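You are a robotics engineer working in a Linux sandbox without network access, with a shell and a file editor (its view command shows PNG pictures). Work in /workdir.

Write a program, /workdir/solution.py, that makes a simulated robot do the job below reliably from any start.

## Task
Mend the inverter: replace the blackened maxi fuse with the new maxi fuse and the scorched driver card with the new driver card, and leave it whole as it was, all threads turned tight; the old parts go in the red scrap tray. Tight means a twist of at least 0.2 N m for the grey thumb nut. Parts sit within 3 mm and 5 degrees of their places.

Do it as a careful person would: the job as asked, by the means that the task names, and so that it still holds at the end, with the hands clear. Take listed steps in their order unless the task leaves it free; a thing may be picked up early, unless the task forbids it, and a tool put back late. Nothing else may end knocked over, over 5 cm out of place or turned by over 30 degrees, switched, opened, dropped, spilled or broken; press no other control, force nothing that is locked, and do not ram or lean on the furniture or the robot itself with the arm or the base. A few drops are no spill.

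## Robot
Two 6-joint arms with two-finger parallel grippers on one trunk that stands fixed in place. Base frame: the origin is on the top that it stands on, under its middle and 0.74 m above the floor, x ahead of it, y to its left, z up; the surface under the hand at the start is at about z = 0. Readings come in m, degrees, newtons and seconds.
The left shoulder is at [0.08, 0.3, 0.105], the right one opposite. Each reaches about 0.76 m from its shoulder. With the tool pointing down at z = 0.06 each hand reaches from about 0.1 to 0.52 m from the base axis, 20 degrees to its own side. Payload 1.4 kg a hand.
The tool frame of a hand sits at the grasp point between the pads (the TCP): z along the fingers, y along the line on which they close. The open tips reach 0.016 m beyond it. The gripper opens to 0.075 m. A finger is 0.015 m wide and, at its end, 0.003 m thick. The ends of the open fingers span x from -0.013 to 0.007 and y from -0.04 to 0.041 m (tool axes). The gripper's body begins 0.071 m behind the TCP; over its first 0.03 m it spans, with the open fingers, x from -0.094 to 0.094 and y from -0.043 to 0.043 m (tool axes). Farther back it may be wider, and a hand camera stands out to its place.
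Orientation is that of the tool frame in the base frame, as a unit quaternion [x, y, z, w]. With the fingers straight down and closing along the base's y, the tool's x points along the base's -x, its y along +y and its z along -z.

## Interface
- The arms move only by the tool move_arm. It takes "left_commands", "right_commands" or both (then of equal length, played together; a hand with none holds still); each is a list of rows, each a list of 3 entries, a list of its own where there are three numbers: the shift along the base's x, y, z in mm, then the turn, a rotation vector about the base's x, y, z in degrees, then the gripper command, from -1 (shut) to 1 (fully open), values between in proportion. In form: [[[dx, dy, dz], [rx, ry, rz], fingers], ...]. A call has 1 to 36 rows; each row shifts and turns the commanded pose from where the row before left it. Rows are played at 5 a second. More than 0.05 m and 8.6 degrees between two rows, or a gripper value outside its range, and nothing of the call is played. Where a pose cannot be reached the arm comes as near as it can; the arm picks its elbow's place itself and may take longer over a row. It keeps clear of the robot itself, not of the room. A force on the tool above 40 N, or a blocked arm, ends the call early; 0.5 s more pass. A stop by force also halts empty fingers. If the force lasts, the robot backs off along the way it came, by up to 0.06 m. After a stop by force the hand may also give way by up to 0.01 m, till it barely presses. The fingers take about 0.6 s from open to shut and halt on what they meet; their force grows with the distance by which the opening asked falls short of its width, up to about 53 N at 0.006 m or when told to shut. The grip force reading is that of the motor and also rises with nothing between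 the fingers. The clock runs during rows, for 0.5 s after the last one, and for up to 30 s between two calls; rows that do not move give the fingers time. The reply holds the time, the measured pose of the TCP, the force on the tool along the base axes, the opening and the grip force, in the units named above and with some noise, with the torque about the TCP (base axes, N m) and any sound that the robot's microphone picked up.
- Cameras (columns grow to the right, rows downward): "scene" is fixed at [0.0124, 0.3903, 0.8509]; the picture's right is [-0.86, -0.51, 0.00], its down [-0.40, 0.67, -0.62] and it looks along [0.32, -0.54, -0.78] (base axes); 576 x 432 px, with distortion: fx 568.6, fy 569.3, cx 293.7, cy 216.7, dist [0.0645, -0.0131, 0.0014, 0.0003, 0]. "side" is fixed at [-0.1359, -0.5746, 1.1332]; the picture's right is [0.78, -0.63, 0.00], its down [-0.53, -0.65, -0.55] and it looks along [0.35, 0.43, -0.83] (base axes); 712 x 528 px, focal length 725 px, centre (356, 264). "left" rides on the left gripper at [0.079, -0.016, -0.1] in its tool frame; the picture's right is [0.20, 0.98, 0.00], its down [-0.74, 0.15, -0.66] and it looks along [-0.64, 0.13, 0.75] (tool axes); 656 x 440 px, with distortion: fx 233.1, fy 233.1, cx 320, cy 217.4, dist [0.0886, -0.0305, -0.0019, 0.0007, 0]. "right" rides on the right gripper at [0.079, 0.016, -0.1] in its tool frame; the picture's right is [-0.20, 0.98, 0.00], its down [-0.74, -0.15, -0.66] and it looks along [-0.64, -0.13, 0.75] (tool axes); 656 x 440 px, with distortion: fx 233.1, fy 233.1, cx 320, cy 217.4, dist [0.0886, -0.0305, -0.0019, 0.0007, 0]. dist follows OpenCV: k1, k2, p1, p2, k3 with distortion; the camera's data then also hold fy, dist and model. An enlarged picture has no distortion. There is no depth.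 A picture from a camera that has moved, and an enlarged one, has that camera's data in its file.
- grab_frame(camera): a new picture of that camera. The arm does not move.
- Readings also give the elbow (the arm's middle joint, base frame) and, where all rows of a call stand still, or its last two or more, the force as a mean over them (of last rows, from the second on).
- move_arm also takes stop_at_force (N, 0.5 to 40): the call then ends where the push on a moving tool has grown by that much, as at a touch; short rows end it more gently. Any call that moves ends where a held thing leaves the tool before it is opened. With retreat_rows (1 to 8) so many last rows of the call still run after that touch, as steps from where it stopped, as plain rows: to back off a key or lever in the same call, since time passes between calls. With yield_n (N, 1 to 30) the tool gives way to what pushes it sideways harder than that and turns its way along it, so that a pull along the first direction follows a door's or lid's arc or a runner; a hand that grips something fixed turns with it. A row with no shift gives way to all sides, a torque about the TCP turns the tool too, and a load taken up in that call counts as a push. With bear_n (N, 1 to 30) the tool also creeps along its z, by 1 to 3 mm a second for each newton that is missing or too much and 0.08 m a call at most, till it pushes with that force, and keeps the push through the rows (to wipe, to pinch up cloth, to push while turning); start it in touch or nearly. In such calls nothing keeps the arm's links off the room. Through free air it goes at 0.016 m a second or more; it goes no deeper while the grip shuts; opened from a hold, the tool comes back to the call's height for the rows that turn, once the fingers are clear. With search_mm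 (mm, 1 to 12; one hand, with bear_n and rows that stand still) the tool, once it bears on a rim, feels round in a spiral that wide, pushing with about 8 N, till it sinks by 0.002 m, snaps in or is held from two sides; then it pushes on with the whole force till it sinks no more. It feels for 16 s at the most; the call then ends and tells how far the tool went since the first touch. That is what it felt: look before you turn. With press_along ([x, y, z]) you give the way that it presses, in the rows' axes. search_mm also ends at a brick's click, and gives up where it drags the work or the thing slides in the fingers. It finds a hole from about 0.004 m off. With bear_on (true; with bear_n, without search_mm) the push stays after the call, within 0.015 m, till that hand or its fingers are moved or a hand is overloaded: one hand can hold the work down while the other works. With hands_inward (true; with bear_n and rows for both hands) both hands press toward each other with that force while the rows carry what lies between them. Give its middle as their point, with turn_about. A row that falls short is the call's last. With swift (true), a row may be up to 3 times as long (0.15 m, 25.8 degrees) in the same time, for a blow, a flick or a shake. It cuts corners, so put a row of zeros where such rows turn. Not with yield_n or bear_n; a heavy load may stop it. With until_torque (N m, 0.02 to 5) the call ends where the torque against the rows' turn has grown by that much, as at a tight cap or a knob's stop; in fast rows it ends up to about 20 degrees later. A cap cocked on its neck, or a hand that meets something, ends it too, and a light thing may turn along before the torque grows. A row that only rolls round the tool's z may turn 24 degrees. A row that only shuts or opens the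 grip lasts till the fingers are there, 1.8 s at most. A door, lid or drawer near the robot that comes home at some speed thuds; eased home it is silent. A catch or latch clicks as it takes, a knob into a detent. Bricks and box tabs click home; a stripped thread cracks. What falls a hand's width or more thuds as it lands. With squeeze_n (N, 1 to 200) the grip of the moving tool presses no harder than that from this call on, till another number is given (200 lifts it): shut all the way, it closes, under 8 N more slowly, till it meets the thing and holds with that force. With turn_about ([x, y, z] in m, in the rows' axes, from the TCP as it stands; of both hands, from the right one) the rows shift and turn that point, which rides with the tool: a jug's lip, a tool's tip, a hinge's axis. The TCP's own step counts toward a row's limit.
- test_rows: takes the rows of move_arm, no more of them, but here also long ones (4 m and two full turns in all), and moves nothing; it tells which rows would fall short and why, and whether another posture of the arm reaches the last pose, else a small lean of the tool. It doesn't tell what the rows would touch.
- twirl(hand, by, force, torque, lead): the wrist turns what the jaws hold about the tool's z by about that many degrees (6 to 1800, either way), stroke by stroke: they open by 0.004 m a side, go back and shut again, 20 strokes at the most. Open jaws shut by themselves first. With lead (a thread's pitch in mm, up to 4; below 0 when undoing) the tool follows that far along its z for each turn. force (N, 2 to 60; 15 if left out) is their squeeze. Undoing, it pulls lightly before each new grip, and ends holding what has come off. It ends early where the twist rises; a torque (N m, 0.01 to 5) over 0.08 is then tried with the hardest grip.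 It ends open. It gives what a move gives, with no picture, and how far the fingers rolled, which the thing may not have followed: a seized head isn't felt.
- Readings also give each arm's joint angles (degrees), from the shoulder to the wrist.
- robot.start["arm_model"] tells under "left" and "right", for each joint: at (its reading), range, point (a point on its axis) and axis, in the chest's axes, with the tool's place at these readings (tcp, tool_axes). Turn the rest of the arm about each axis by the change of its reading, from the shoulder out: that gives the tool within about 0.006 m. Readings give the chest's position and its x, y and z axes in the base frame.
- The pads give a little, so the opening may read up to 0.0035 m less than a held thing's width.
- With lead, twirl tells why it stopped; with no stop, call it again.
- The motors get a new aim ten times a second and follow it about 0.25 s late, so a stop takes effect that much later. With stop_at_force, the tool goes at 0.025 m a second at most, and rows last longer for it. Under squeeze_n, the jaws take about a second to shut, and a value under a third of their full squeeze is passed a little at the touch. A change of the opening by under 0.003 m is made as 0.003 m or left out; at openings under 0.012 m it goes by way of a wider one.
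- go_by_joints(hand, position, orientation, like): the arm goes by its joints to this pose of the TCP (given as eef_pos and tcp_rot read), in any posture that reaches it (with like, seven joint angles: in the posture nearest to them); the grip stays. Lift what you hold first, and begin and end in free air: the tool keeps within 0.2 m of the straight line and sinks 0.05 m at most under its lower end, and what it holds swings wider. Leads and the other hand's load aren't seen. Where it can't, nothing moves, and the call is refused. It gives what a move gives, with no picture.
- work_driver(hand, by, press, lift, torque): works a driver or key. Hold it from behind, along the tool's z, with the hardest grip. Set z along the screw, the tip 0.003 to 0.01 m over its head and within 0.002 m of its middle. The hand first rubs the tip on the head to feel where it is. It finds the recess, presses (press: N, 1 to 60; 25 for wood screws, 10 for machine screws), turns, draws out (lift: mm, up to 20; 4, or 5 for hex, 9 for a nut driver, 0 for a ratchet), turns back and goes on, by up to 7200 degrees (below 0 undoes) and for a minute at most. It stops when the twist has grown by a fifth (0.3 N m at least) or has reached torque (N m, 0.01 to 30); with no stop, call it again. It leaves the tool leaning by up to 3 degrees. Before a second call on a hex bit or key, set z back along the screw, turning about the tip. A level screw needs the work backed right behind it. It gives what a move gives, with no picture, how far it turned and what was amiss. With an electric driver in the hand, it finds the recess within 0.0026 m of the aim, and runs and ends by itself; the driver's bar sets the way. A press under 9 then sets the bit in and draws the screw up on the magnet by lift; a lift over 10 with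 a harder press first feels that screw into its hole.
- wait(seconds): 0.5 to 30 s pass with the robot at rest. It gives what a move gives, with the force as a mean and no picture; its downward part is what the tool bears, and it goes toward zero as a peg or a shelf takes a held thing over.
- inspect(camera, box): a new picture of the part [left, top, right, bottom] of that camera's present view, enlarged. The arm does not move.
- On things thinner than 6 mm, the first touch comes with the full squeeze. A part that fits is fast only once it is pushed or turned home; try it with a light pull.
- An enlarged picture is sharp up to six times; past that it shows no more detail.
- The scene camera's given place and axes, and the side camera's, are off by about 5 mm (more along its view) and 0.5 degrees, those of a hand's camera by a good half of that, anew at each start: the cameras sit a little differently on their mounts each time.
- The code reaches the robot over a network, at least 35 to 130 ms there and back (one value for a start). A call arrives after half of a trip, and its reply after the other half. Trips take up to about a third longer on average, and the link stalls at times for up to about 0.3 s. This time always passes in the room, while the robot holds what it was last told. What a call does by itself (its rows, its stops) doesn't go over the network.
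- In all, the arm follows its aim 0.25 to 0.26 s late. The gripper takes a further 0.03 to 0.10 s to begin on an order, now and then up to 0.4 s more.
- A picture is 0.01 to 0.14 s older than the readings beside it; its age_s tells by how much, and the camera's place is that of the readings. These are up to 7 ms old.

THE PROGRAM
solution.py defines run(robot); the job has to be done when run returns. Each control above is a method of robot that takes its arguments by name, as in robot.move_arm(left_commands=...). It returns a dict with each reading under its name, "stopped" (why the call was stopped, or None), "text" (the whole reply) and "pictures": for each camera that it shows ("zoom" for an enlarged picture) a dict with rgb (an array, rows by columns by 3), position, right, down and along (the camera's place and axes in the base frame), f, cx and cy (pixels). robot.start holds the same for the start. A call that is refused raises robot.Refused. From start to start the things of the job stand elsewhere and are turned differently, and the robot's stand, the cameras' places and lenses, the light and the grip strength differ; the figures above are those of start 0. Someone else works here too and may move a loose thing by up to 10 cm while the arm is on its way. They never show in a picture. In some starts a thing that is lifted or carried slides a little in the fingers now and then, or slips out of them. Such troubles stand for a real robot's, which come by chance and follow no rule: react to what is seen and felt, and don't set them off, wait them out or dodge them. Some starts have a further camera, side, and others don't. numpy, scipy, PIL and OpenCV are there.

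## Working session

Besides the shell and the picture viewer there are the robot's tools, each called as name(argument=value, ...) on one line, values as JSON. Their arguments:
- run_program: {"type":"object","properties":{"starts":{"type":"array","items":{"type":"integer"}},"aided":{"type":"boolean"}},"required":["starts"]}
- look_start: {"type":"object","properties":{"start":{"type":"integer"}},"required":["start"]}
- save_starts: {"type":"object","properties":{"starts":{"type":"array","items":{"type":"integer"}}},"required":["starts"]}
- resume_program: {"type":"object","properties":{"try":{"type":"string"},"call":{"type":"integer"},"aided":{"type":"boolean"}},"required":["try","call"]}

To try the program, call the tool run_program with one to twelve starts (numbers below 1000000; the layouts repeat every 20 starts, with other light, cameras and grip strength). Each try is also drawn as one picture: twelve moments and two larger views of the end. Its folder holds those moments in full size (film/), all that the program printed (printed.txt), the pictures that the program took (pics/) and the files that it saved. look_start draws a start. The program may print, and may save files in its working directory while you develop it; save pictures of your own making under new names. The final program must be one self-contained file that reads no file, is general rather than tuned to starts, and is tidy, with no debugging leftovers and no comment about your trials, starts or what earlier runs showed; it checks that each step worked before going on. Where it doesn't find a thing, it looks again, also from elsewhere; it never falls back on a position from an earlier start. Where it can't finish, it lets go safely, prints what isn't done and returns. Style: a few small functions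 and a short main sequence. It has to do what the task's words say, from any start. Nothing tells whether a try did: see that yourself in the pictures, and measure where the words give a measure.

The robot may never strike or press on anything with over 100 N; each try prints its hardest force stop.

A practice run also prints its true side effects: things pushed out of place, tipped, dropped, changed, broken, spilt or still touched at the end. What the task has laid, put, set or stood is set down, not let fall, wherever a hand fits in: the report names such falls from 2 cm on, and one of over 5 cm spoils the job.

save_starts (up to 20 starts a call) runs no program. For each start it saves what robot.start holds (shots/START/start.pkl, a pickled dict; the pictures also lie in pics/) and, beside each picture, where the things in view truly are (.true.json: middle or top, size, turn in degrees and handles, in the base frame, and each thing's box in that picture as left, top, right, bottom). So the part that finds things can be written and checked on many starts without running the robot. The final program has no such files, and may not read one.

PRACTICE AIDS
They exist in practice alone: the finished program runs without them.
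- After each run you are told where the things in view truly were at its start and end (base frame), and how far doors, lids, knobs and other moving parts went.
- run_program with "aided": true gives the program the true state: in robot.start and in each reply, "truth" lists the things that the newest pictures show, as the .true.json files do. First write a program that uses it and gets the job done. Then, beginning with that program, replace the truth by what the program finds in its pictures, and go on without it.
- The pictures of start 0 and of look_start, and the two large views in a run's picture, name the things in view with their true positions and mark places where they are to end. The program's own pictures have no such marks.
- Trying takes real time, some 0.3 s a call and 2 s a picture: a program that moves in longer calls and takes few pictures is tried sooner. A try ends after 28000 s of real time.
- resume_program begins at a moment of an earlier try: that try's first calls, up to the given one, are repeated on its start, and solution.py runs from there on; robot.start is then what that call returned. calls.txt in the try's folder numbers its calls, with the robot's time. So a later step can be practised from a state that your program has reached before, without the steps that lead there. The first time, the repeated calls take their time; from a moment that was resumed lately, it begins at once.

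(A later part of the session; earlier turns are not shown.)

View /tmp/scenes0.png

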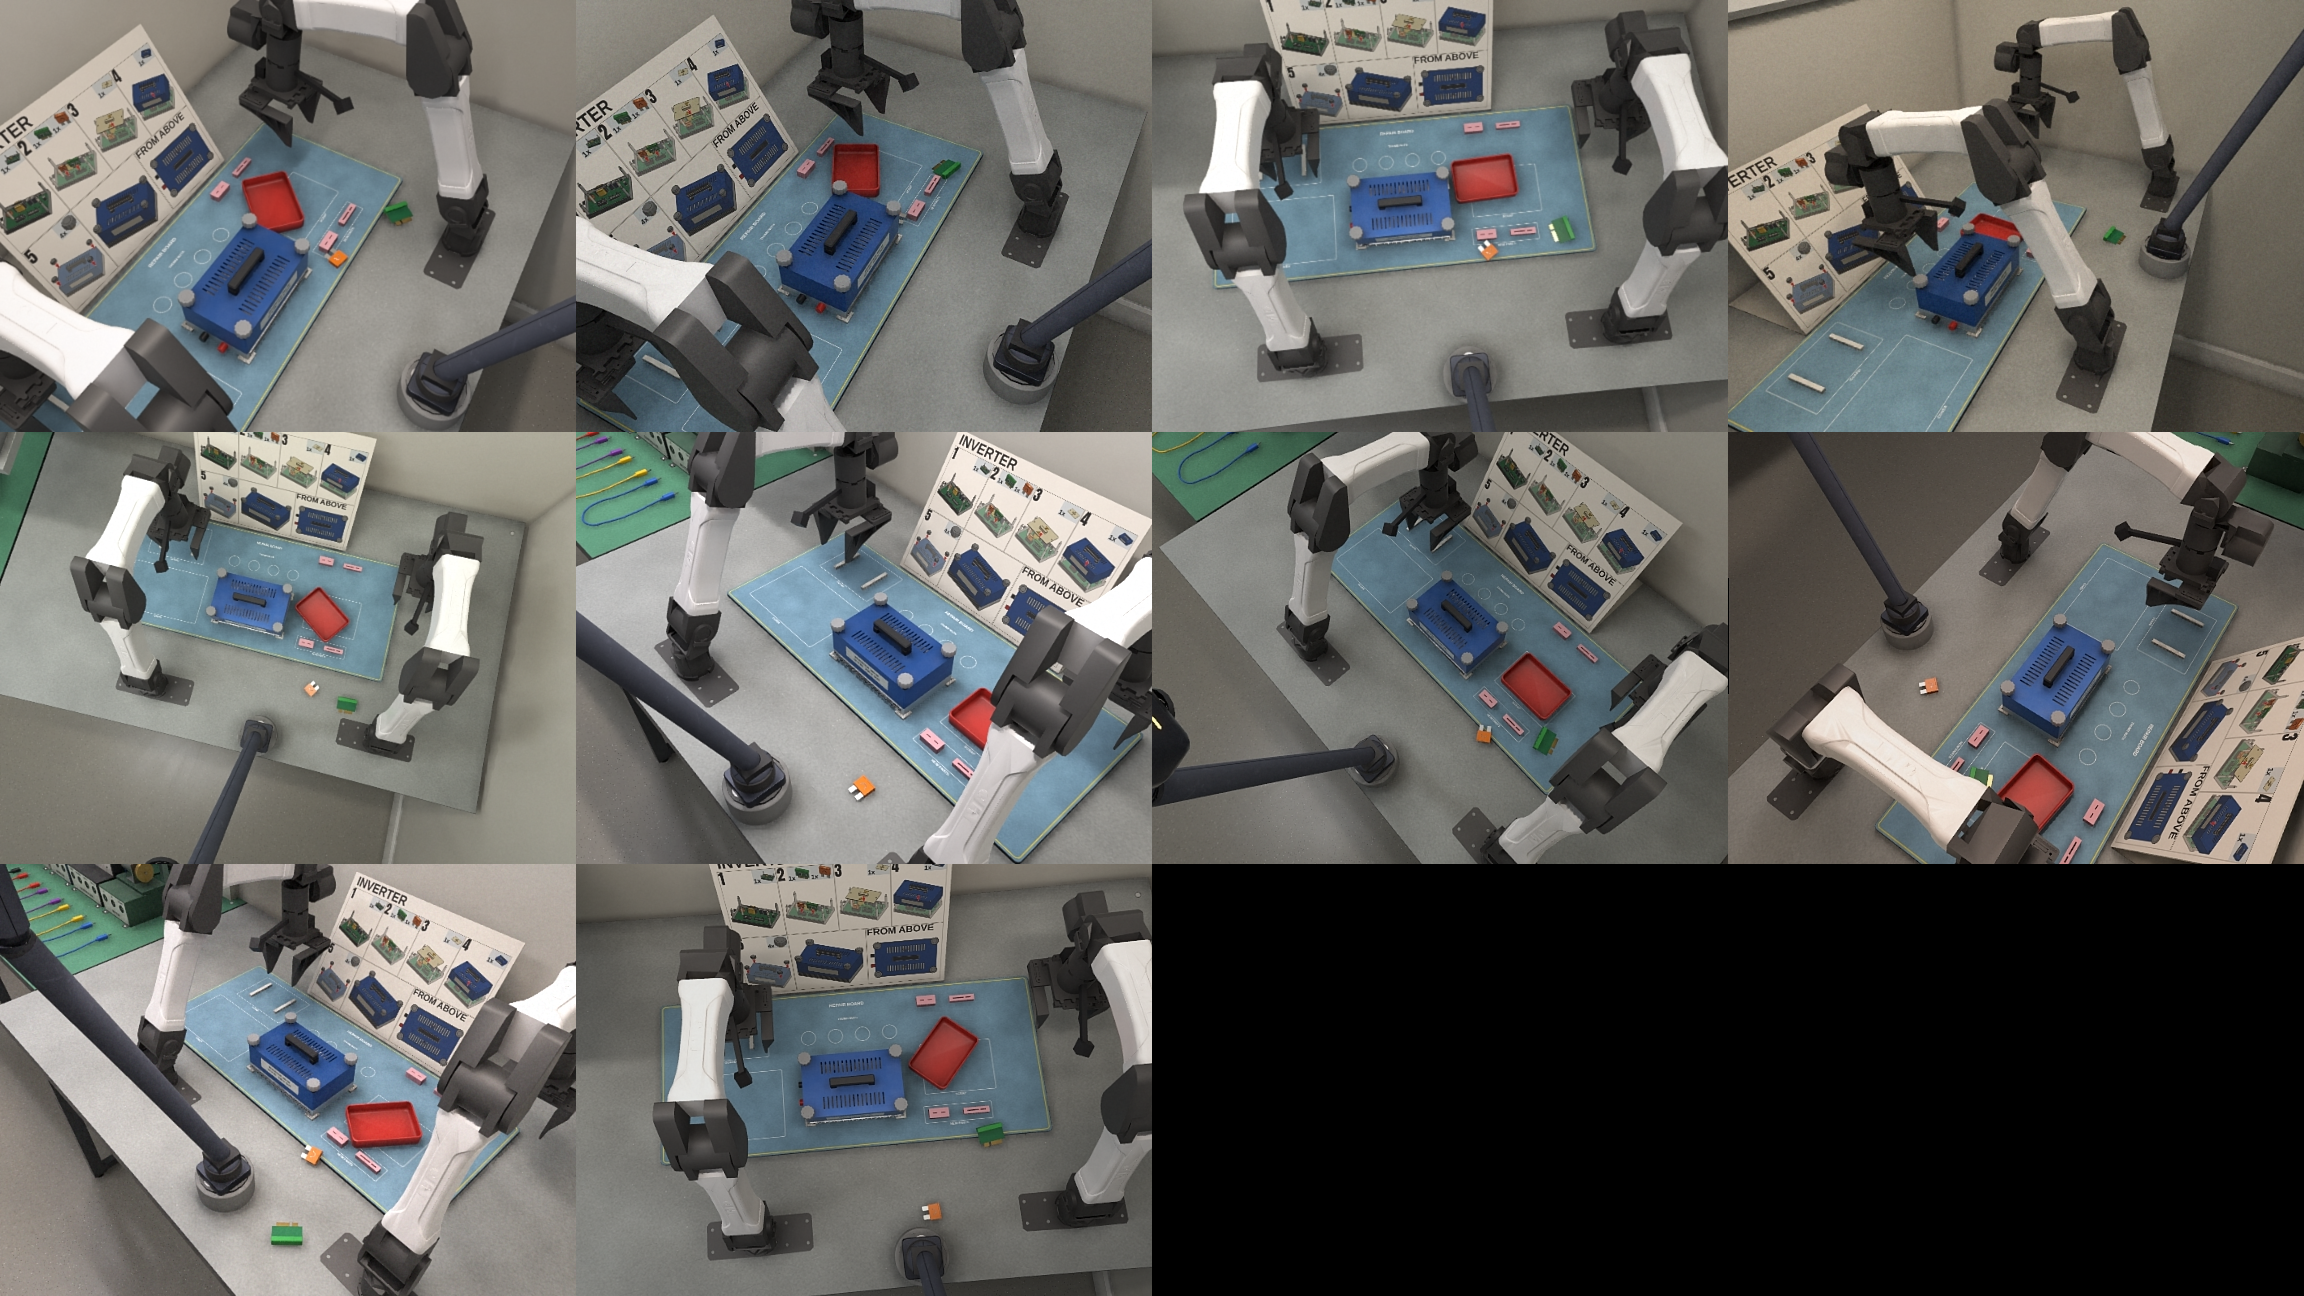

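View /tmp/scenes1.png

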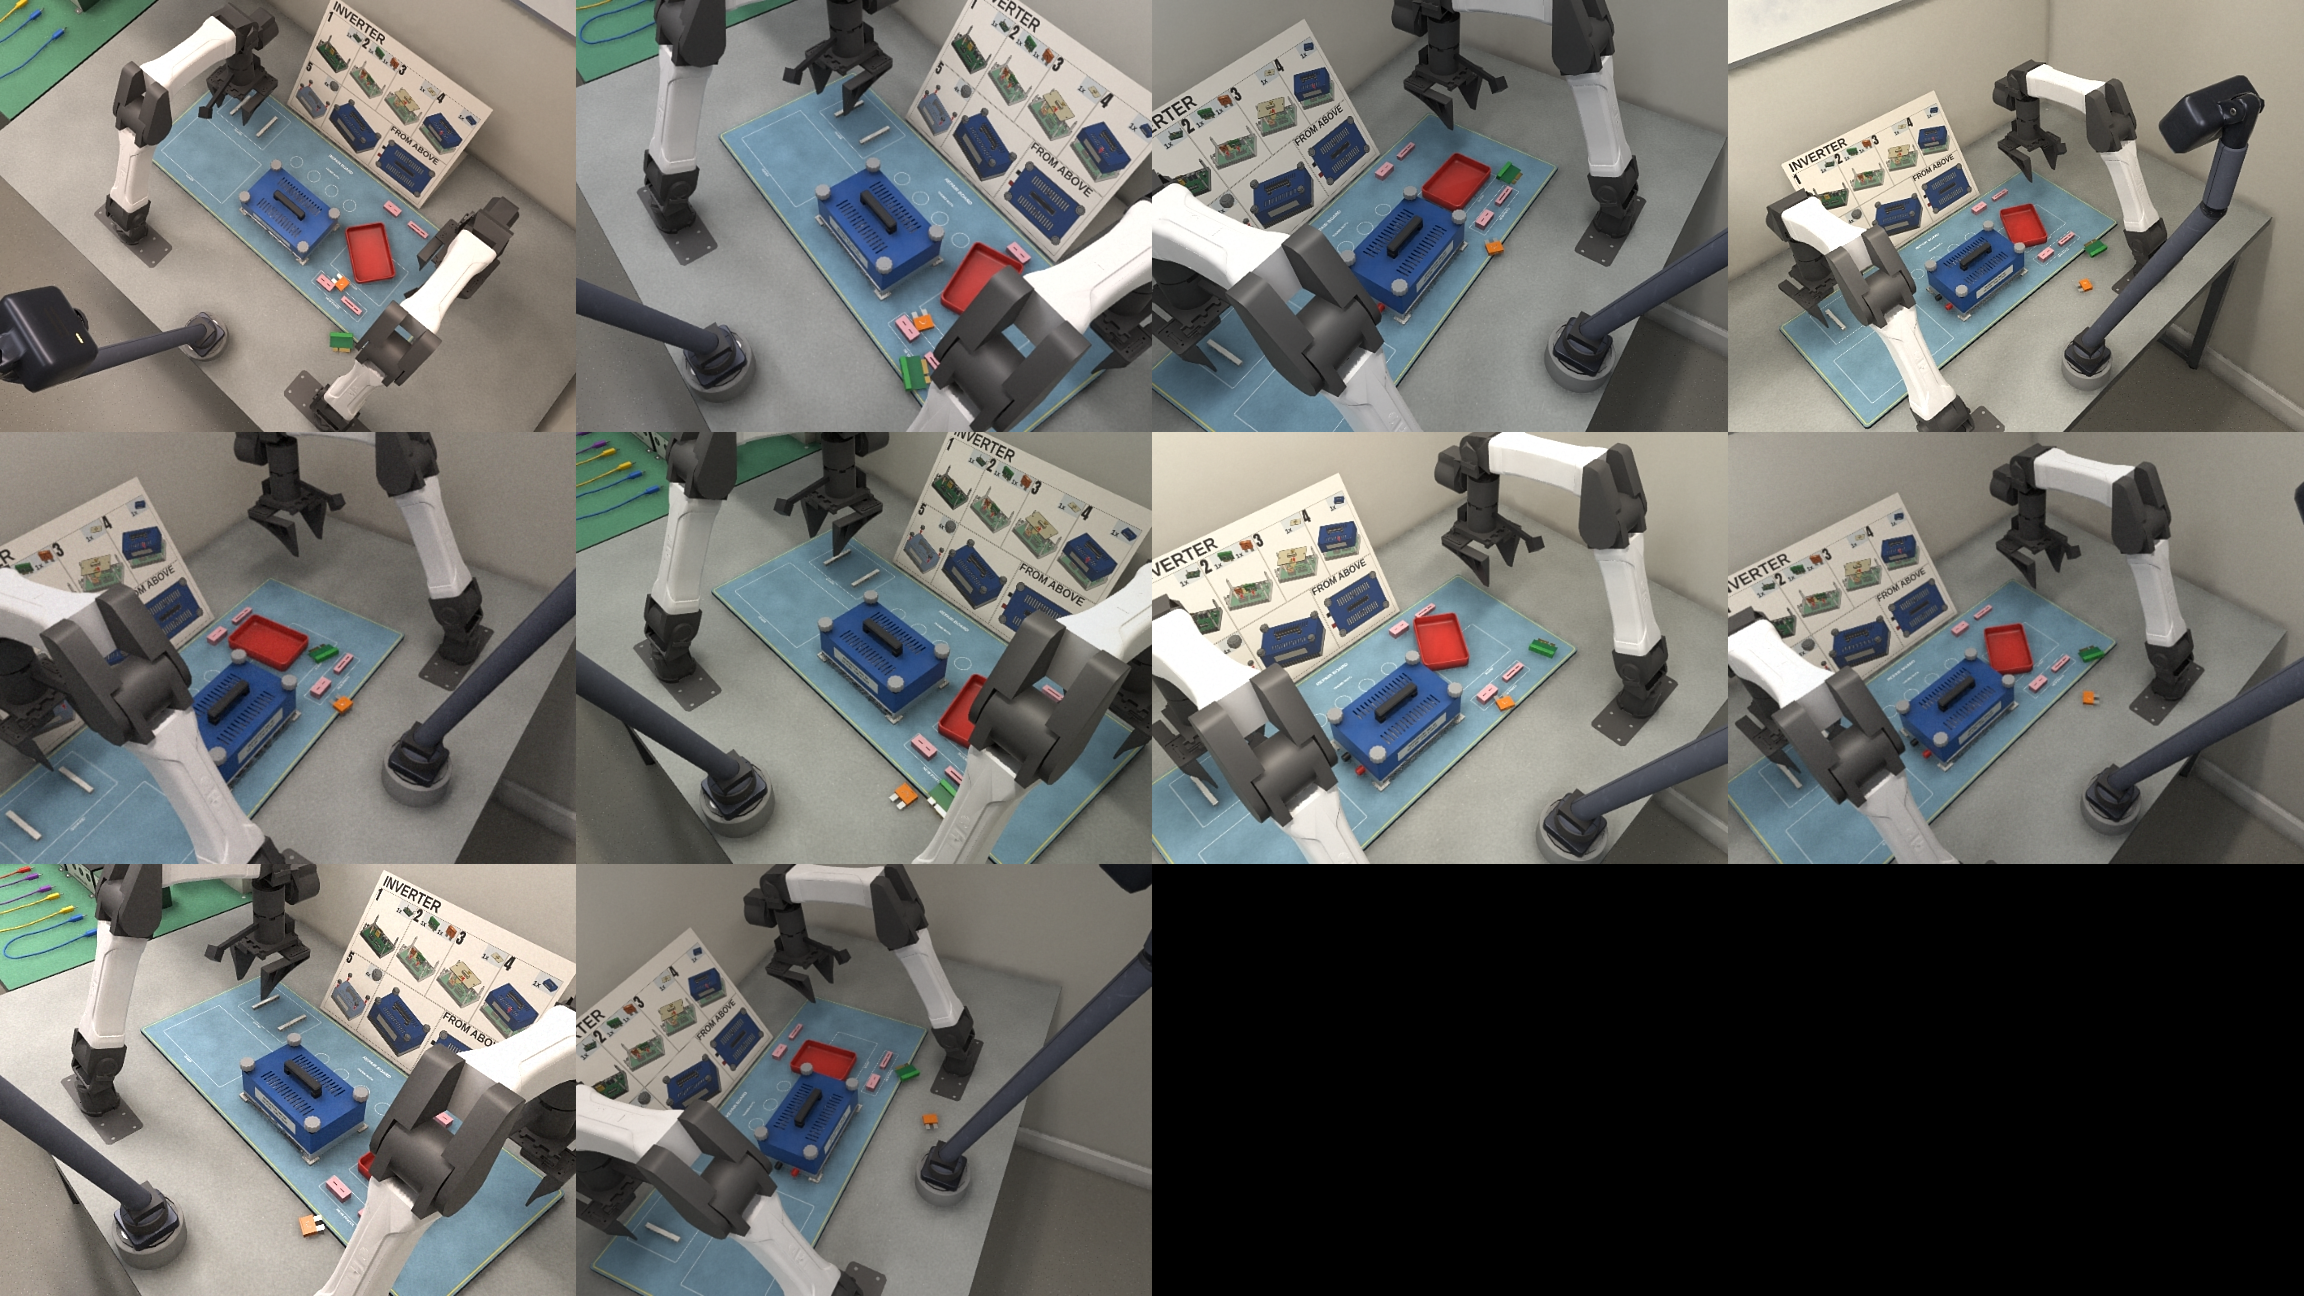

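```bash
cd /workdir; cat > /tmp/tr.py <<'E'
import json,glob,pickle
for i in range(20):
    T={}
    for f in glob.glob(f'shots/{i}/pics/*.true.json'):
        for t in json.load(open(f))['things']:
            T[(t['name'],tuple(t.get('centre',t.get('top'))))]=t
    s=pickle.load(open(f'shots/{i}/start.pkl','rb'))
    print('==',i,s['chest position'],s['pictures']['scene']['position'], s['left_eef_pos'], s['right_eef_pos'])
    for k in sorted(T):
        t=T[k]
        if 'nut' in k[0] or 'inv scrap' in k[0] or 'chassis' in k[0] or 'guard' in k[0]: continue
        print('  ',k[0],k[1],t['size'],t['yaw'],t.get('tilt'))
E
python3 /tmp/tr.py
```

```text
== 0 [0.0001, -0.0, 0.105] [0.0124 0.3903 0.8509] [0.3972, 0.2936, 0.1198] [0.3982, -0.2945, 0.1259]
   inverter cover (0.325, 0.0, 0.067) [0.19, 0.12, 0.074] -90.0 0
   inverter leaflet (0.646, -0.037, 0.133) [0.42, 0.193, 0.265] -91.0 0
   new driver card (0.181, -0.296, 0.007) [0.05, 0.012, 0.04] 58.0 78
   new maxi fuse (0.237, -0.144, 0.013) [0.029, 0.009, 0.034] -103.0 90
   red scrap tray (0.395, -0.187, 0.021) [0.13, 0.09, 0.025] 138.0 0
   repair kit board (0.375, 0.0, 0.011) [0.77, 0.33, 0.022] -90.0 0
== 1 [-0.0001, 0.0001, 0.1049] [0.005  0.4706 0.7976] [0.3984, 0.2948, 0.1172] [0.3978, -0.2944, 0.1248]
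   inverter cover (0.325, -0.05, 0.067) [0.19, 0.12, 0.074] -90.0 0
   inverter leaflet (0.643, -0.05, 0.133) [0.42, 0.193, 0.265] -90.0 0
   new driver card (0.261, -0.348, 0.012) [0.05, 0.012, 0.04] -106.0 80
   new maxi fuse (0.29, -0.186, 0.013) [0.029, 0.009, 0.034] 96.0 90
   red scrap tray (0.409, -0.252, 0.021) [0.13, 0.09, 0.025] 118.0 0
   repair kit board (0.375, -0.05, 0.011) [0.77, 0.33, 0.022] -90.0 0
== 2 [-0.0, 0.0001, 0.1049] [0.0318 0.0422 1.0188] [0.3974, 0.2935, 0.1073] [0.3973, -0.2949, 0.1255]
   inverter cover (0.325, 0.1, 0.067) [0.19, 0.12, 0.074] -90.0 0
   inverter leaflet (0.643, 0.1, 0.133) [0.42, 0.193, 0.265] -90.0 0
   new driver card (0.258, -0.218, 0.012) [0.05, 0.012, 0.04] 12.0 80
   new maxi fuse (0.232, -0.064, 0.013) [0.029, 0.009, 0.034] -56.0 90
   red scrap tray (0.381, -0.074, 0.021) [0.13, 0.09, 0.025] -88.0 0
   repair kit board (0.375, 0.1, 0.011) [0.77, 0.33, 0.022] -90.0 0
== 3 [-0.0001, 0.0002, 0.105] [-0.0465  0.8337  0.6577] [0.3987, 0.2939, 0.1063] [0.3978, -0.2941, 0.1251]
   inverter cover (0.325, 0.25, 0.067) [0.19, 0.12, 0.074] -90.0 0
   inverter leaflet (0.643, 0.25, 0.133) [0.42, 0.193, 0.265] -90.0 0
   new driver card (0.116, -0.05, 0.004) [0.05, 0.012, 0.04] 82.0 80
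   new maxi fuse (0.14, 0.119, 0.005) [0.029, 0.009, 0.034] -22.0 90
   red scrap tray (0.367, 0.074, 0.021) [0.13, 0.09, 0.025] -5.0 0
   repair kit board (0.375, 0.25, 0.011) [0.77, 0.33, 0.022] -90.0 0
== 4 [0.0, -0.0, 0.105] [ 0.0953 -0.0694  1.0636] [0.3977, 0.2932, 0.1174] [0.3982, -0.2944, 0.1248]
   inverter cover (0.325, 0.1, 0.067) [0.19, 0.12, 0.074] -90.0 0
   inverter leaflet (0.643, 0.1, 0.133) [0.42, 0.193, 0.265] -90.0 0
   new driver card (0.128, -0.208, 0.004) [0.05, 0.012, 0.04] 93.0 80
   new maxi fuse (0.151, -0.108, 0.005) [0.029, 0.009, 0.034] -124.0 90
   red scrap tray (0.349, -0.088, 0.021) [0.13, 0.09, 0.025] -126.0 0
   repair kit board (0.375, 0.1, 0.011) [0.77, 0.33, 0.022] -90.0 0
== 5 [0.0001, -0.0001, 0.1049] [-0.168  -0.4548  0.8219] [0.3975, 0.2936, 0.1113] [0.398, -0.2943, 0.1244]
   inverter cover (0.325, 0.05, 0.067) [0.19, 0.12, 0.074] -90.0 0
   inverter leaflet (0.643, 0.05, 0.133) [0.42, 0.193, 0.265] -90.0 0
   new driver card (0.234, -0.247, 0.012) [0.05, 0.012, 0.04] 167.0 80
   new maxi fuse (0.123, -0.098, 0.005) [0.029, 0.009, 0.034] 88.0 90
   red scrap tray (0.357, -0.165, 0.021) [0.13, 0.09, 0.025] -90.0 0
   repair kit board (0.375, 0.05, 0.011) [0.77, 0.33, 0.022] -90.0 0
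== 6 [0.0001, -0.0001, 0.1049] [ 0.0138 -0.2207  0.9964] [0.3972, 0.2937, 0.1172] [0.3977, -0.2943, 0.1248]
   inverter cover (0.325, 0.1, 0.067) [0.19, 0.12, 0.074] -90.0 0
   inverter leaflet (0.643, 0.1, 0.133) [0.42, 0.193, 0.265] -90.0 0
   new driver card (0.288, -0.212, 0.012) [0.05, 0.012, 0.04] -163.0 80
   new maxi fuse (0.206, -0.112, 0.012) [0.029, 0.009, 0.034] -56.0 105
   red scrap tray (0.357, -0.115, 0.021) [0.13, 0.09, 0.025] -90.0 0
   repair kit board (0.375, 0.1, 0.011) [0.77, 0.33, 0.022] -90.0 0
== 7 [-0.0001, 0.0, 0.105] [ 0.5344 -0.3851  0.906 ] [0.397, 0.2934, 0.1173] [0.3984, -0.2939, 0.1246]
   inverter cover (0.325, 0.05, 0.067) [0.19, 0.12, 0.074] -90.0 0
   inverter leaflet (0.644, 0.067, 0.133) [0.42, 0.193, 0.265] -90.0 0
   new driver card (0.315, -0.181, 0.012) [0.05, 0.012, 0.04] -63.0 80
   new maxi fuse (0.118, -0.082, 0.005) [0.029, 0.009, 0.034] 138.0 90
   red scrap tray (0.402, -0.156, 0.021) [0.13, 0.09, 0.025] 82.0 0
   repair kit board (0.375, 0.05, 0.011) [0.77, 0.33, 0.022] -90.0 0
== 8 [-0.0, 0.0001, 0.105] [-0.2513 -0.4419  0.7782] [0.397, 0.2939, 0.1167] [0.3982, -0.2948, 0.1245]
   inverter cover (0.275, 0.1, 0.067) [0.19, 0.12, 0.074] -90.0 0
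   inverter leaflet (0.593, 0.1, 0.133) [0.42, 0.193, 0.265] -90.0 0
   new driver card (0.018, -0.137, 0.004) [0.05, 0.012, 0.04] -44.0 80
   new maxi fuse (0.153, -0.056, 0.01) [0.029, 0.009, 0.034] 14.0 85
   red scrap tray (0.295, -0.104, 0.021) [0.13, 0.09, 0.025] 142.0 0
   repair kit board (0.325, 0.1, 0.011) [0.77, 0.33, 0.022] -90.0 0
== 9 [-0.0002, 0.0001, 0.105] [0.0945 0.0847 1.0934] [0.3971, 0.2937, 0.117] [0.3979, -0.2942, 0.1245]
   inverter cover (0.325, 0.1, 0.067) [0.19, 0.12, 0.074] -90.0 0
   inverter leaflet (0.643, 0.1, 0.133) [0.42, 0.193, 0.265] -90.0 0
   new driver card (0.211, -0.163, 0.012) [0.05, 0.012, 0.04] 99.0 78
   new maxi fuse (0.076, -0.03, 0.005) [0.029, 0.009, 0.034] 4.0 90
   red scrap tray (0.383, -0.087, 0.021) [0.13, 0.09, 0.025] -41.0 0
   repair kit board (0.375, 0.1, 0.011) [0.77, 0.33, 0.022] -90.0 0
== 10 [0.0, 0.0001, 0.1049] [-0.0065 -0.2588  1.2859] [0.3984, 0.2946, 0.1189] [0.3973, -0.2939, 0.1256]
   inverter cover (0.325, 0.05, 0.067) [0.19, 0.12, 0.074] -90.0 0
   inverter leaflet (0.643, 0.05, 0.133) [0.42, 0.193, 0.265] -90.0 0
   new driver card (0.19, -0.225, 0.008) [0.05, 0.012, 0.04] 127.0 78
   new maxi fuse (0.287, -0.137, 0.013) [0.029, 0.009, 0.034] -5.0 90
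   red scrap tray (0.381, -0.144, 0.021) [0.13, 0.09, 0.025] -128.0 0
   repair kit board (0.375, 0.05, 0.011) [0.77, 0.33, 0.022] -90.0 0
== 11 [0.0, -0.0001, 0.105] [-0.0048 -0.382   0.8508] [0.397, 0.294, 0.117] [0.3979, -0.2946, 0.1245]
   inverter cover (0.325, 0.05, 0.067) [0.19, 0.12, 0.074] -90.0 0
   inverter leaflet (0.643, 0.05, 0.133) [0.42, 0.193, 0.265] -90.0 0
   new driver card (0.232, -0.176, 0.013) [0.05, 0.012, 0.04] -116.0 85
   new maxi fuse (0.292, -0.115, 0.013) [0.029, 0.009, 0.034] -19.0 90
   red scrap tray (0.408, -0.125, 0.021) [0.13, 0.09, 0.025] 22.0 0
   repair kit board (0.375, 0.05, 0.011) [0.77, 0.33, 0.022] -90.0 0
== 12 [-0.0, -0.0003, 0.105] [-0.0422  0.4444  0.7996] [0.3975, 0.2939, 0.117] [0.3976, -0.2948, 0.1253]
   inverter cover (0.325, 0.0, 0.067) [0.19, 0.12, 0.074] -90.0 0
   inverter leaflet (0.643, 0.0, 0.133) [0.42, 0.193, 0.265] -90.0 0
   new driver card (0.282, -0.303, 0.012) [0.05, 0.012, 0.04] 90.0 80
   new maxi fuse (0.219, -0.121, 0.013) [0.029, 0.009, 0.034] -131.0 90
   red scrap tray (0.357, -0.215, 0.021) [0.13, 0.09, 0.025] -90.0 0
   repair kit board (0.375, 0.0, 0.011) [0.77, 0.33, 0.022] -90.0 0
== 13 [0.0001, -0.0, 0.105] [-0.3795  0.5558  1.0564] [0.3968, 0.2945, 0.1113] [0.3982, -0.2949, 0.1241]
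   inverter cover (0.325, 0.0, 0.067) [0.19, 0.12, 0.074] -90.0 0
   inverter leaflet (0.643, 0.0, 0.133) [0.42, 0.193, 0.265] -90.0 0
   new driver card (0.199, -0.272, 0.008) [0.05, 0.012, 0.04] -100.0 96
   new maxi fuse (0.141, -0.161, 0.005) [0.029, 0.009, 0.034] -22.0 90
   red scrap tray (0.367, -0.193, 0.021) [0.13, 0.09, 0.025] 152.0 0
   repair kit board (0.375, 0.0, 0.011) [0.77, 0.33, 0.022] -90.0 0
== 14 [-0.0001, -0.0001, 0.1051] [-0.1575  0.5312  0.7679] [0.3984, 0.2933, 0.1061] [0.3981, -0.2942, 0.1264]
   inverter cover (0.275, 0.1, 0.067) [0.19, 0.12, 0.074] -90.0 0
   inverter leaflet (0.593, 0.1, 0.133) [0.42, 0.193, 0.265] -90.0 0
   new driver card (0.263, -0.146, 0.012) [0.05, 0.012, 0.04] -111.0 80
   new maxi fuse (0.168, -0.057, 0.013) [0.029, 0.009, 0.034] -101.0 90
   red scrap tray (0.355, -0.102, 0.021) [0.13, 0.09, 0.025] -177.0 0
   repair kit board (0.325, 0.1, 0.011) [0.77, 0.33, 0.022] -90.0 0
== 15 [-0.0001, 0.0001, 0.105] [-0.1314 -0.4414  0.793 ] [0.3969, 0.2942, 0.1169] [0.398, -0.2943, 0.1249]
   inverter cover (0.325, 0.05, 0.067) [0.19, 0.12, 0.074] -90.0 0
   inverter leaflet (0.643, 0.05, 0.133) [0.42, 0.193, 0.265] -90.0 0
   new driver card (0.225, -0.198, 0.012) [0.05, 0.012, 0.04] 87.0 79
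   new maxi fuse (0.185, -0.15, 0.005) [0.029, 0.009, 0.034] 87.0 90
   red scrap tray (0.373, -0.132, 0.021) [0.13, 0.09, 0.025] -165.0 0
   repair kit board (0.375, 0.05, 0.011) [0.77, 0.33, 0.022] -90.0 0
== 16 [0.0, -0.0, 0.1049] [-0.1042  0.3926  0.8261] [0.399, 0.2942, 0.1133] [0.3984, -0.2943, 0.1247]
   inverter cover (0.325, 0.05, 0.067) [0.19, 0.12, 0.074] -90.0 0
   inverter leaflet (0.643, 0.05, 0.133) [0.42, 0.193, 0.265] -90.0 0
   new driver card (0.261, -0.286, 0.012) [0.05, 0.012, 0.04] -164.0 80
   new maxi fuse (0.233, -0.125, 0.013) [0.029, 0.009, 0.034] -112.0 90
   red scrap tray (0.413, -0.146, 0.021) [0.13, 0.09, 0.025] 146.0 0
   repair kit board (0.375, 0.05, 0.011) [0.77, 0.33, 0.022] -90.0 0
== 17 [0.0001, 0.0, 0.1049] [-0.1375  0.3897  0.8557] [0.3972, 0.2939, 0.1172] [0.398, -0.2937, 0.1251]
   inverter cover (0.325, 0.05, 0.067) [0.19, 0.12, 0.074] -90.0 0
   inverter leaflet (0.647, 0.057, 0.133) [0.42, 0.193, 0.265] -90.0 0
   new driver card (0.235, -0.26, 0.012) [0.05, 0.012, 0.04] -115.0 80
   new maxi fuse (0.162, -0.167, 0.005) [0.029, 0.009, 0.034] 125.0 90
   red scrap tray (0.372, -0.139, 0.021) [0.13, 0.09, 0.025] 143.0 0
   repair kit board (0.375, 0.05, 0.011) [0.77, 0.33, 0.022] -90.0 0
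== 18 [-0.0001, 0.0, 0.1051] [-0.1207 -0.4808  0.78  ] [0.3978, 0.2943, 0.1171] [0.3977, -0.2941, 0.125]
   inverter cover (0.325, 0.05, 0.067) [0.19, 0.12, 0.074] -90.0 0
   inverter leaflet (0.643, 0.05, 0.133) [0.42, 0.193, 0.265] -90.0 0
   new driver card (0.229, -0.237, 0.012) [0.05, 0.012, 0.04] 57.0 80
   new maxi fuse (0.194, -0.133, 0.007) [0.029, 0.009, 0.034] -116.0 98
   red scrap tray (0.357, -0.165, 0.021) [0.13, 0.09, 0.025] -90.0 0
   repair kit board (0.375, 0.05, 0.011) [0.77, 0.33, 0.022] -90.0 0
== 19 [-0.0, 0.0001, 0.1047] [-0.0738  0.4846  0.8482] [0.3975, 0.2942, 0.1086] [0.3984, -0.2951, 0.1248]
   inverter cover (0.275, 0.0, 0.067) [0.19, 0.12, 0.074] -90.0 0
   inverter leaflet (0.593, 0.0, 0.133) [0.42, 0.193, 0.265] -90.0 0
   new driver card (0.16, -0.229, 0.012) [0.05, 0.012, 0.04] -122.0 94
   new maxi fuse (0.064, -0.123, 0.005) [0.029, 0.009, 0.034] 30.0 90
   red scrap tray (0.338, -0.172, 0.021) [0.13, 0.09, 0.025] -178.0 0
   repair kit board (0.325, 0.0, 0.011) [0.77, 0.33, 0.022] -90.0 0
```

```bash
cd /workdir; cat > solution.py <<'E'
import numpy as np
from PIL import Image
def run(robot):
    print(robot.start.keys())
    print(robot.start.get('truth'))
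    for i,(cam,box) in enumerate([('scene',[160,0,265,70]),('scene',[260,0,375,75]),('scene',[160,55,375,130]),('scene',[200,160,340,275]),('scene',[320,225,440,300]),('scene',[330,320,390,375]),('scene',[320,110,430,170]),('side',[0,0,712,528])]):
        try:
            r=robot.inspect(camera=cam,box=box)
        except Exception as e:
            print('err',e); continue
        print(r['text'])
        for k,p in r['pictures'].items():
            print(k,{a:(b.shape if a=='rgb' else b) for a,b in p.items()})
    r=robot.move_arm(right_commands=[[[0,0,20],[0,0,0],1]]*3)
    print(r['text']); print(r.keys(), r['pictures'].keys())
    print(r.get('truth'))
    print([a for a in dir(robot) if not a.startswith('_')])
E
```

```text
(no output)
```

run_program(starts=[9], aided=true)

```text
start 9: the program ran to its end; ended at 2 s after 9 calls; force stops 0; side effects: none; picture: runs/002_start9/film.png
truly, at the start (base frame, m): inverter guard middle [0.325, 0.1, 0.069], turned -90.0 degrees; inverter cover middle [0.325, 0.1, 0.067], turned -90.0 degrees; new maxi fuse middle [0.076, -0.03, 0.005], turned 4.0 degrees; new driver card middle [0.211, -0.163, 0.012], turned 99.0 degrees; grey thumb nut middle [0.274, 0.186, 0.088], turned -90.0 degrees; grey thumb nut middle [0.376, 0.186, 0.088], turned -90.0 degrees; grey thumb nut middle [0.273, 0.014, 0.088], turned -90.0 degrees; grey thumb nut middle [0.376, 0.014, 0.088], turned -90.0 degrees; inv scrap top [0.383, -0.087, 0.012], turned -41.0 degrees; inverter chassis middle [0.325, 0.106, 0.048], turned -90.0 degrees; repair kit board middle [0.375, 0.1, 0.011], turned -90.0 degrees; red scrap tray middle [0.383, -0.087, 0.021], turned -41.0 degrees; inverter leaflet middle [0.643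, 0.1, 0.133], turned -90.0 degrees
truly, at the end (base frame, m): inverter guard middle [0.325, 0.1, 0.069], turned -90.0 degrees; inverter cover middle [0.325, 0.1, 0.067], turned -90.0 degrees; new maxi fuse middle [0.076, -0.03, 0.005], turned 4.0 degrees; new driver card middle [0.211, -0.163, 0.012], turned 99.0 degrees; grey thumb nut middle [0.274, 0.186, 0.088], turned -90.0 degrees; grey thumb nut middle [0.376, 0.186, 0.088], turned -90.0 degrees; grey thumb nut middle [0.273, 0.014, 0.088], turned -90.0 degrees; grey thumb nut middle [0.376, 0.014, 0.088], turned -90.0 degrees; inv scrap top [0.383, -0.087, 0.012], turned -41.0 degrees; inverter chassis middle [0.325, 0.106, 0.048], turned -90.0 degrees; repair kit board middle [0.375, 0.1, 0.011], turned -90.0 degrees; red scrap tray middle [0.383, -0.087, 0.021], turned -41.0 degrees; inverter leaflet middle [0.643, 0.1, 0.133], turned -90.0 degrees
 the tool's z of: [120.0, -120.0]
chest position: [-0.0002, 0.0001, 0.105]
chest axes: [[1.0, 0.0, 0.0], [0.0, 1.0, 0.0], [0.0, 0.0, 1.0]]
dict_keys(['stopped', 'text', 'time', 'left_eef_pos', 'left_tcp_rot', 'left_wrist_force', 'left_ft_torque', 'left_width', 'left_finger_force', 'left_joint angles', 'left_elbow', 'right_eef_pos', 'right_tcp_rot', 'right_wrist_force', 'right_ft_torque', 'right_width', 'right_finger_force', 'right_joint angles', 'right_elbow', 'right hand out of reach, approached as far as the arm can', "right joints allow a turn about the tool's z of", 'chest position', 'chest axes', 'truth', 'pictures']) dict_keys([])
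[{'name': 'inverter guard', 'centre': [0.325, 0.1, 0.069], 'size': [0.14, 0.088, 0.012], 'yaw': -90.0, 'tilt': 0, 'foot_top_z': [0.063, 0.075]}, {'name': 'inverter cover', 'centre': [0.325, 0.1, 0.067], 'size': [0.19, 0.12, 0.074], 'yaw': -90.0, 'tilt': 0, 'foot_top_z': [0.03, 0.104]}, {'name': 'new maxi fuse', 'centre': [0.076, -0.03, 0.005], 'size': [0.029, 0.009, 0.034], 'yaw': 4.0, 'tilt': 90, 'foot_top_z': [0.0, 0.009]}, {'name': 'new driver card', 'centre': [0.211, -0.163, 0.012], 'size': [0.05, 0.012, 0.04], 'yaw': 99.0, 'tilt': 78, 'foot_top_z': [0.001, 0.022]}, {'name': 'grey thumb nut', 'centre': [0.274, 0.186, 0.088], 'size': [0.026, 0.026, 0.017], 'yaw': -90.0, 'tilt': 0, 'foot_top_z': [0.08, 0.097]}, {'name': 'grey thumb nut', 'centre': [0.376, 0.186, 0.088], 'size': [0.026, 0.026, 0.017], 'yaw': -90.0, 'tilt': 0, 'foot_top_z': [0.08, 0.097]}, {'name': 'grey thumb nut', 'centre': [0.273, 0.014, 0.088], 'size': [0.026, 0.026, 0.017], 'yaw': -90.0, 'tilt': 0, 'foot_top_z': [0.08, 0.097]}, {'name': 'grey thumb nut', 'centre': [0.376, 0.014, 0.088], 'size': [0.026, 0.026, 0.017], 'yaw': -90.0, 'tilt': 0, 'foot_top_z': [0.08, 0.097]}, {'name': 'inv scrap', 'top': [0.383, -0.087, 0.012], 'size': [0.124, 0.084], 'yaw': -41.0}, {'name': 'inverter chassis', 'centre': [0.325, 0.106, 0.048], 'size': [0.203, 0.12, 0.079], 'yaw': -90.0, 'tilt': 0, 'foot_top_z': [0.008, 0.087]}, {'name': 'repair kit board', 'centre': [0.375, 0.1, 0.011], 'size': [0.77, 0.33, 0.022], 'yaw': -90.0, 'tilt': 0, 'foot_top_z': [0.0, 0.022]}, {'name': 'red scrap tray', 'centre': [0.383, -0.087, 0.021], 'size': [0.13, 0.09, 0.025], 'yaw': -41.0, 'tilt': 0, 'foot_top_z': [0.008, 0.033]}, {'name': 'inverter leaflet', 'centre': [0.643, 0.1, 0.133], 'size': [0.42, 0.193, 0.265], 'yaw': -90.0, 'tilt':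 0, 'foot_top_z': [0.0, 0.265]}]
['Refused', 'start']
```

```bash
cd /workdir; ls -R runs | head -60; cat runs/002_start9/printed.txt | cut -c1-600 | head -120; cat runs/002_start9/calls.txt
```

```text
runs:
002_start9

runs/002_start9:
calls.txt
film
film.png
pics
printed.txt
solution.py

runs/002_start9/film:
00_0s.png
01_0s.png
02_0s.png
03_0s.png
04_0s.png
05_0s.png
06_2s.png
07_2s.png
08_2s.png
09_2s.png
10_2s.png
11_2s.png

runs/002_start9/pics:
000_left.json
000_left.png
000_right.json
000_right.png
000_scene.json
000_scene.png
000_side.json
000_side.png
001_zoom.json
001_zoom.png
002_zoom.json
002_zoom.png
003_zoom.json
003_zoom.png
004_zoom.json
004_zoom.png
005_zoom.json
005_zoom.png
006_zoom.json
006_zoom.png
007_zoom.json
007_zoom.png
008_zoom.json
008_zoom.png
dict_keys(['stopped', 'text', 'time', 'left_eef_pos', 'left_tcp_rot', 'left_wrist_force', 'left_ft_torque', 'left_width', 'left_finger_force', 'left_joint angles', 'left_elbow', 'right_eef_pos', 'right_tcp_rot', 'right_wrist_force', 'right_ft_torque', 'right_width', 'right_finger_force', 'right_joint angles', 'right_elbow', 'chest position', 'chest axes', 'truth', 'pictures', 'arm_model'])
[{'name': 'inverter guard', 'centre': [0.325, 0.1, 0.069], 'size': [0.14, 0.088, 0.012], 'yaw': -90.0, 'tilt': 0, 'foot_top_z': [0.063, 0.075]}, {'name': 'inverter cover', 'centre': [0.325, 0.1, 0.067], 'size': [0.19, 0.12, 0.074], 'yaw': -90.0, 'tilt': 0, 'foot_top_z': [0.03, 0.104]}, {'name': 'new maxi fuse', 'centre': [0.076, -0.03, 0.005], 'size': [0.029, 0.009, 0.034], 'yaw': 4.0, 'tilt': 90, 'foot_top_z': [0.0, 0.009]}, {'name': 'new driver card', 'centre': [0.211, -0.163, 0.012], 'size': [0.05, 0.012, 0.04], 'yaw': 99.0, 'tilt': 78, 'foot_top_z': [0.001, 0.022]}, {'name': 'grey thumb nu
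5.53 times; it has an f, cx and cy of its own
zoom {'position': array([0.0945, 0.0847, 1.0934]), 'right': array([-0.0876, -0.9962,  0.    ]), 'down': array([-0.9725,  0.0855, -0.2167]), 'along': array([ 0.2159, -0.019 , -0.9762]), 'f': 3020.2, 'cx': 733.3, 'cy': 1212.9, 'age_s': 0.019, 'rgb': (435, 576, 3)}
5.03 times; it has an f, cx and cy of its own
zoom {'position': array([0.0945, 0.0847, 1.0934]), 'right': array([-0.0876, -0.9962,  0.    ]), 'down': array([-0.9725,  0.0855, -0.2167]), 'along': array([ 0.2159, -0.019 , -0.9762]), 'f': 2751.0, 'cx': 168.9, 'cy': 1107.9, 'age_s': 0.032, 'rgb': (435, 576, 3)}
2.69 times; it has an f, cx and cy of its own
zoom {'position': array([0.0945, 0.0847, 1.0934]), 'right': array([-0.0876, -0.9962,  0.    ]), 'down': array([-0.9725,  0.0855, -0.2167]), 'along': array([ 0.2159, -0.019 , -0.9762]), 'f': 1470.2, 'cx': 357.7, 'cy': 549.8, 'age_s': 0.012, 'rgb': (435, 576, 3)}
3.79 times; it has an f, cx and cy of its own
zoom {'position': array([0.0945, 0.0847, 1.0934]), 'right': array([-0.0876, -0.9962,  0.    ]), 'down': array([-0.9725,  0.0855, -0.2167]), 'along': array([ 0.2159, -0.019 , -0.9762]), 'f': 2071.3, 'cx': 377.4, 'cy': 214.6, 'age_s': 0.036, 'rgb': (435, 576, 3)}
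4.83 times; it has an f, cx and cy of its own
zoom {'position': array([0.0945, 0.0847, 1.0934]), 'right': array([-0.0876, -0.9962,  0.    ]), 'down': array([-0.9725,  0.0855, -0.2167]), 'along': array([ 0.2159, -0.019 , -0.9762]), 'f': 2637.3, 'cx': -126.7, 'cy': -2.6, 'age_s': 0.039, 'rgb': (435, 576, 3)}
8.00 times; it has an f, cx and cy of its own
zoom {'position': array([0.0945, 0.0847, 1.0934]), 'right': array([-0.0876, -0.9962,  0.    ]), 'down': array([-0.9725,  0.0855, -0.2167]), 'along': array([ 0.2159, -0.019 , -0.9762]), 'f': 4373.7, 'cx': -239.9, 'cy': -821.3, 'age_s': 0.019, 'rgb': (435, 576, 3)}
5.26 times; it has an f, cx and cy of its own
zoom {'position': array([0.0945, 0.0847, 1.0934]), 'right': array([-0.0876, -0.9962,  0.    ]), 'down': array([-0.9725,  0.0855, -0.2167]), 'along': array([ 0.2159, -0.019 , -0.9762]), 'f': 2875.1, 'cx': -138.0, 'cy': 619.6, 'age_s': 0.033, 'rgb': (435, 576, 3)}
1.00 times; it has an f, cx and cy of its own
zoom {'position': array([0.0906, 1.0179, 0.9272]), 'right': array([-0.9942, -0.1072,  0.    ]), 'down': array([-0.0661,  0.6127, -0.7876]), 'along': array([ 0.0845, -0.783 , -0.6162]), 'f': 725.3, 'cx': 356.0, 'cy': 264.0, 'age_s': 0.038, 'rgb': (528, 712, 3)}
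time: 1.7
left_eef_pos: [0.3972, 0.2934, 0.117]
left_tcp_rot: [-0.003, 1.0, -0.007, -0.003]
left_wrist_force: [0.2, -0.2, -0.1]
left_ft_torque: [-0.04, 0.0, 0.01]
left_width: 0.0749
left_finger_force: 0.1
left_joint angles: [0.6, 24.8, 0.0, 76.2, 79.4, 89.2, 0.9]
left_elbow: [0.1909, 0.299, 0.3449]
right_eef_pos: [0.3968, -0.2937, 0.1491]
right_tcp_rot: [0.002, 1.0, 0.006, -0.001]
right_wrist_force: [-5.7, 1.1, -4.4]
right_ft_torque: [0.01, -0.07, 0.0]
right_width: 0.0749
right_finger_force: 0.0
right_joint angles: [0.6, 25.4, 0.0, 67.9, 86.8, 89.3, 0.8]
right_elbow: [0.1932, -0.299, 0.3442]
right hand out of reach, approached as far as the arm can: row 2 (row 2: joint 4 at its end (1 is at the shoulder); short by 0.014 m and 0.0 degrees)
right joints allow a turn about the tool's z of: [120.0, -120.0]
chest position: [-0.0002, 0.0001, 0.105]
chest axes: [[1.0, 0.0, 0.0], [0.0, 1.0, 0.0], [0.0, 0.0, 1.0]]
dict_keys(['stopped', 'text', 'time', 'left_eef_pos', 'left_tcp_rot', 'left_wrist_force', 'left_ft_torque', 'left_width', 'left_finger_force', 'left_joint angles', 'left_elbow', 'right_eef_pos', 'right_tcp_rot', 'right_wrist_force', 'right_ft_torque', 'right_width', 'right_finger_force', 'right_joint angles', 'right_elbow', 'right hand out of reach, approached as far as the arm can', "right joints allow a turn about the tool's z of", 'chest position', 'chest axes', 'truth', 'pictures']) dict_keys([])
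[{'name': 'inverter guard', 'centre': [0.325, 0.1, 0.069], 'size': [0.14, 0.088, 0.012], 'yaw': -90.0, 'tilt': 0, 'foot_top_z': [0.063, 0.075]}, {'name': 'inverter cover', 'centre': [0.325, 0.1, 0.067], 'size': [0.19, 0.12, 0.074], 'yaw': -90.0, 'tilt': 0, 'foot_top_z': [0.03, 0.104]}, {'name': 'new maxi fuse', 'centre': [0.076, -0.03, 0.005], 'size': [0.029, 0.009, 0.034], 'yaw': 4.0, 'tilt': 90, 'foot_top_z': [0.0, 0.009]}, {'name': 'new driver card', 'centre': [0.211, -0.163, 0.012], 'size': [0.05, 0.012, 0.04], 'yaw': 99.0, 'tilt': 78, 'foot_top_z': [0.001, 0.022]}, {'name': 'grey thumb nu
['Refused', 'start']
1 0.1 s inspect
2 0.2 s inspect
3 0.3 s inspect
4 0.4 s inspect
5 0.4 s inspect
6 0.5 s inspect
7 0.6 s inspect
8 0.7 s inspect
9 1.7 s move_arm
```

```bash
cd /workdir; cat > mont.py <<'E'
import sys
from PIL import Image, ImageDraw
def mont(files,out,cols=3,w=None):
    ims=[Image.open(f).convert('RGB') for f in files]
    if w: ims=[im.resize((w,int(im.height*w/im.width)),Image.LANCZOS) for im in ims]
    W=max(i.width for i in ims);H=max(i.height for i in ims)
    rows=(len(ims)+cols-1)//cols
    M=Image.new('RGB',(W*cols,H*rows))
    d=ImageDraw.Draw(M)
    for k,im in enumerate(ims):
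        M.paste(im,(W*(k%cols),H*(k//cols)))
        d.text((W*(k%cols)+3,H*(k//cols)+3),files[k].split('/')[-1],fill=(255,255,0))
    M.save(out)
if __name__=='__main__':
    cols=int(sys.argv[1]); w=int(sys.argv[2]) or None
    mont(sys.argv[3:],'/tmp/m.png',cols,w)
E
python3 mont.py 3 0 runs/002_start9/pics/00[1-7]_zoom.png
```

```text
(no output)
```

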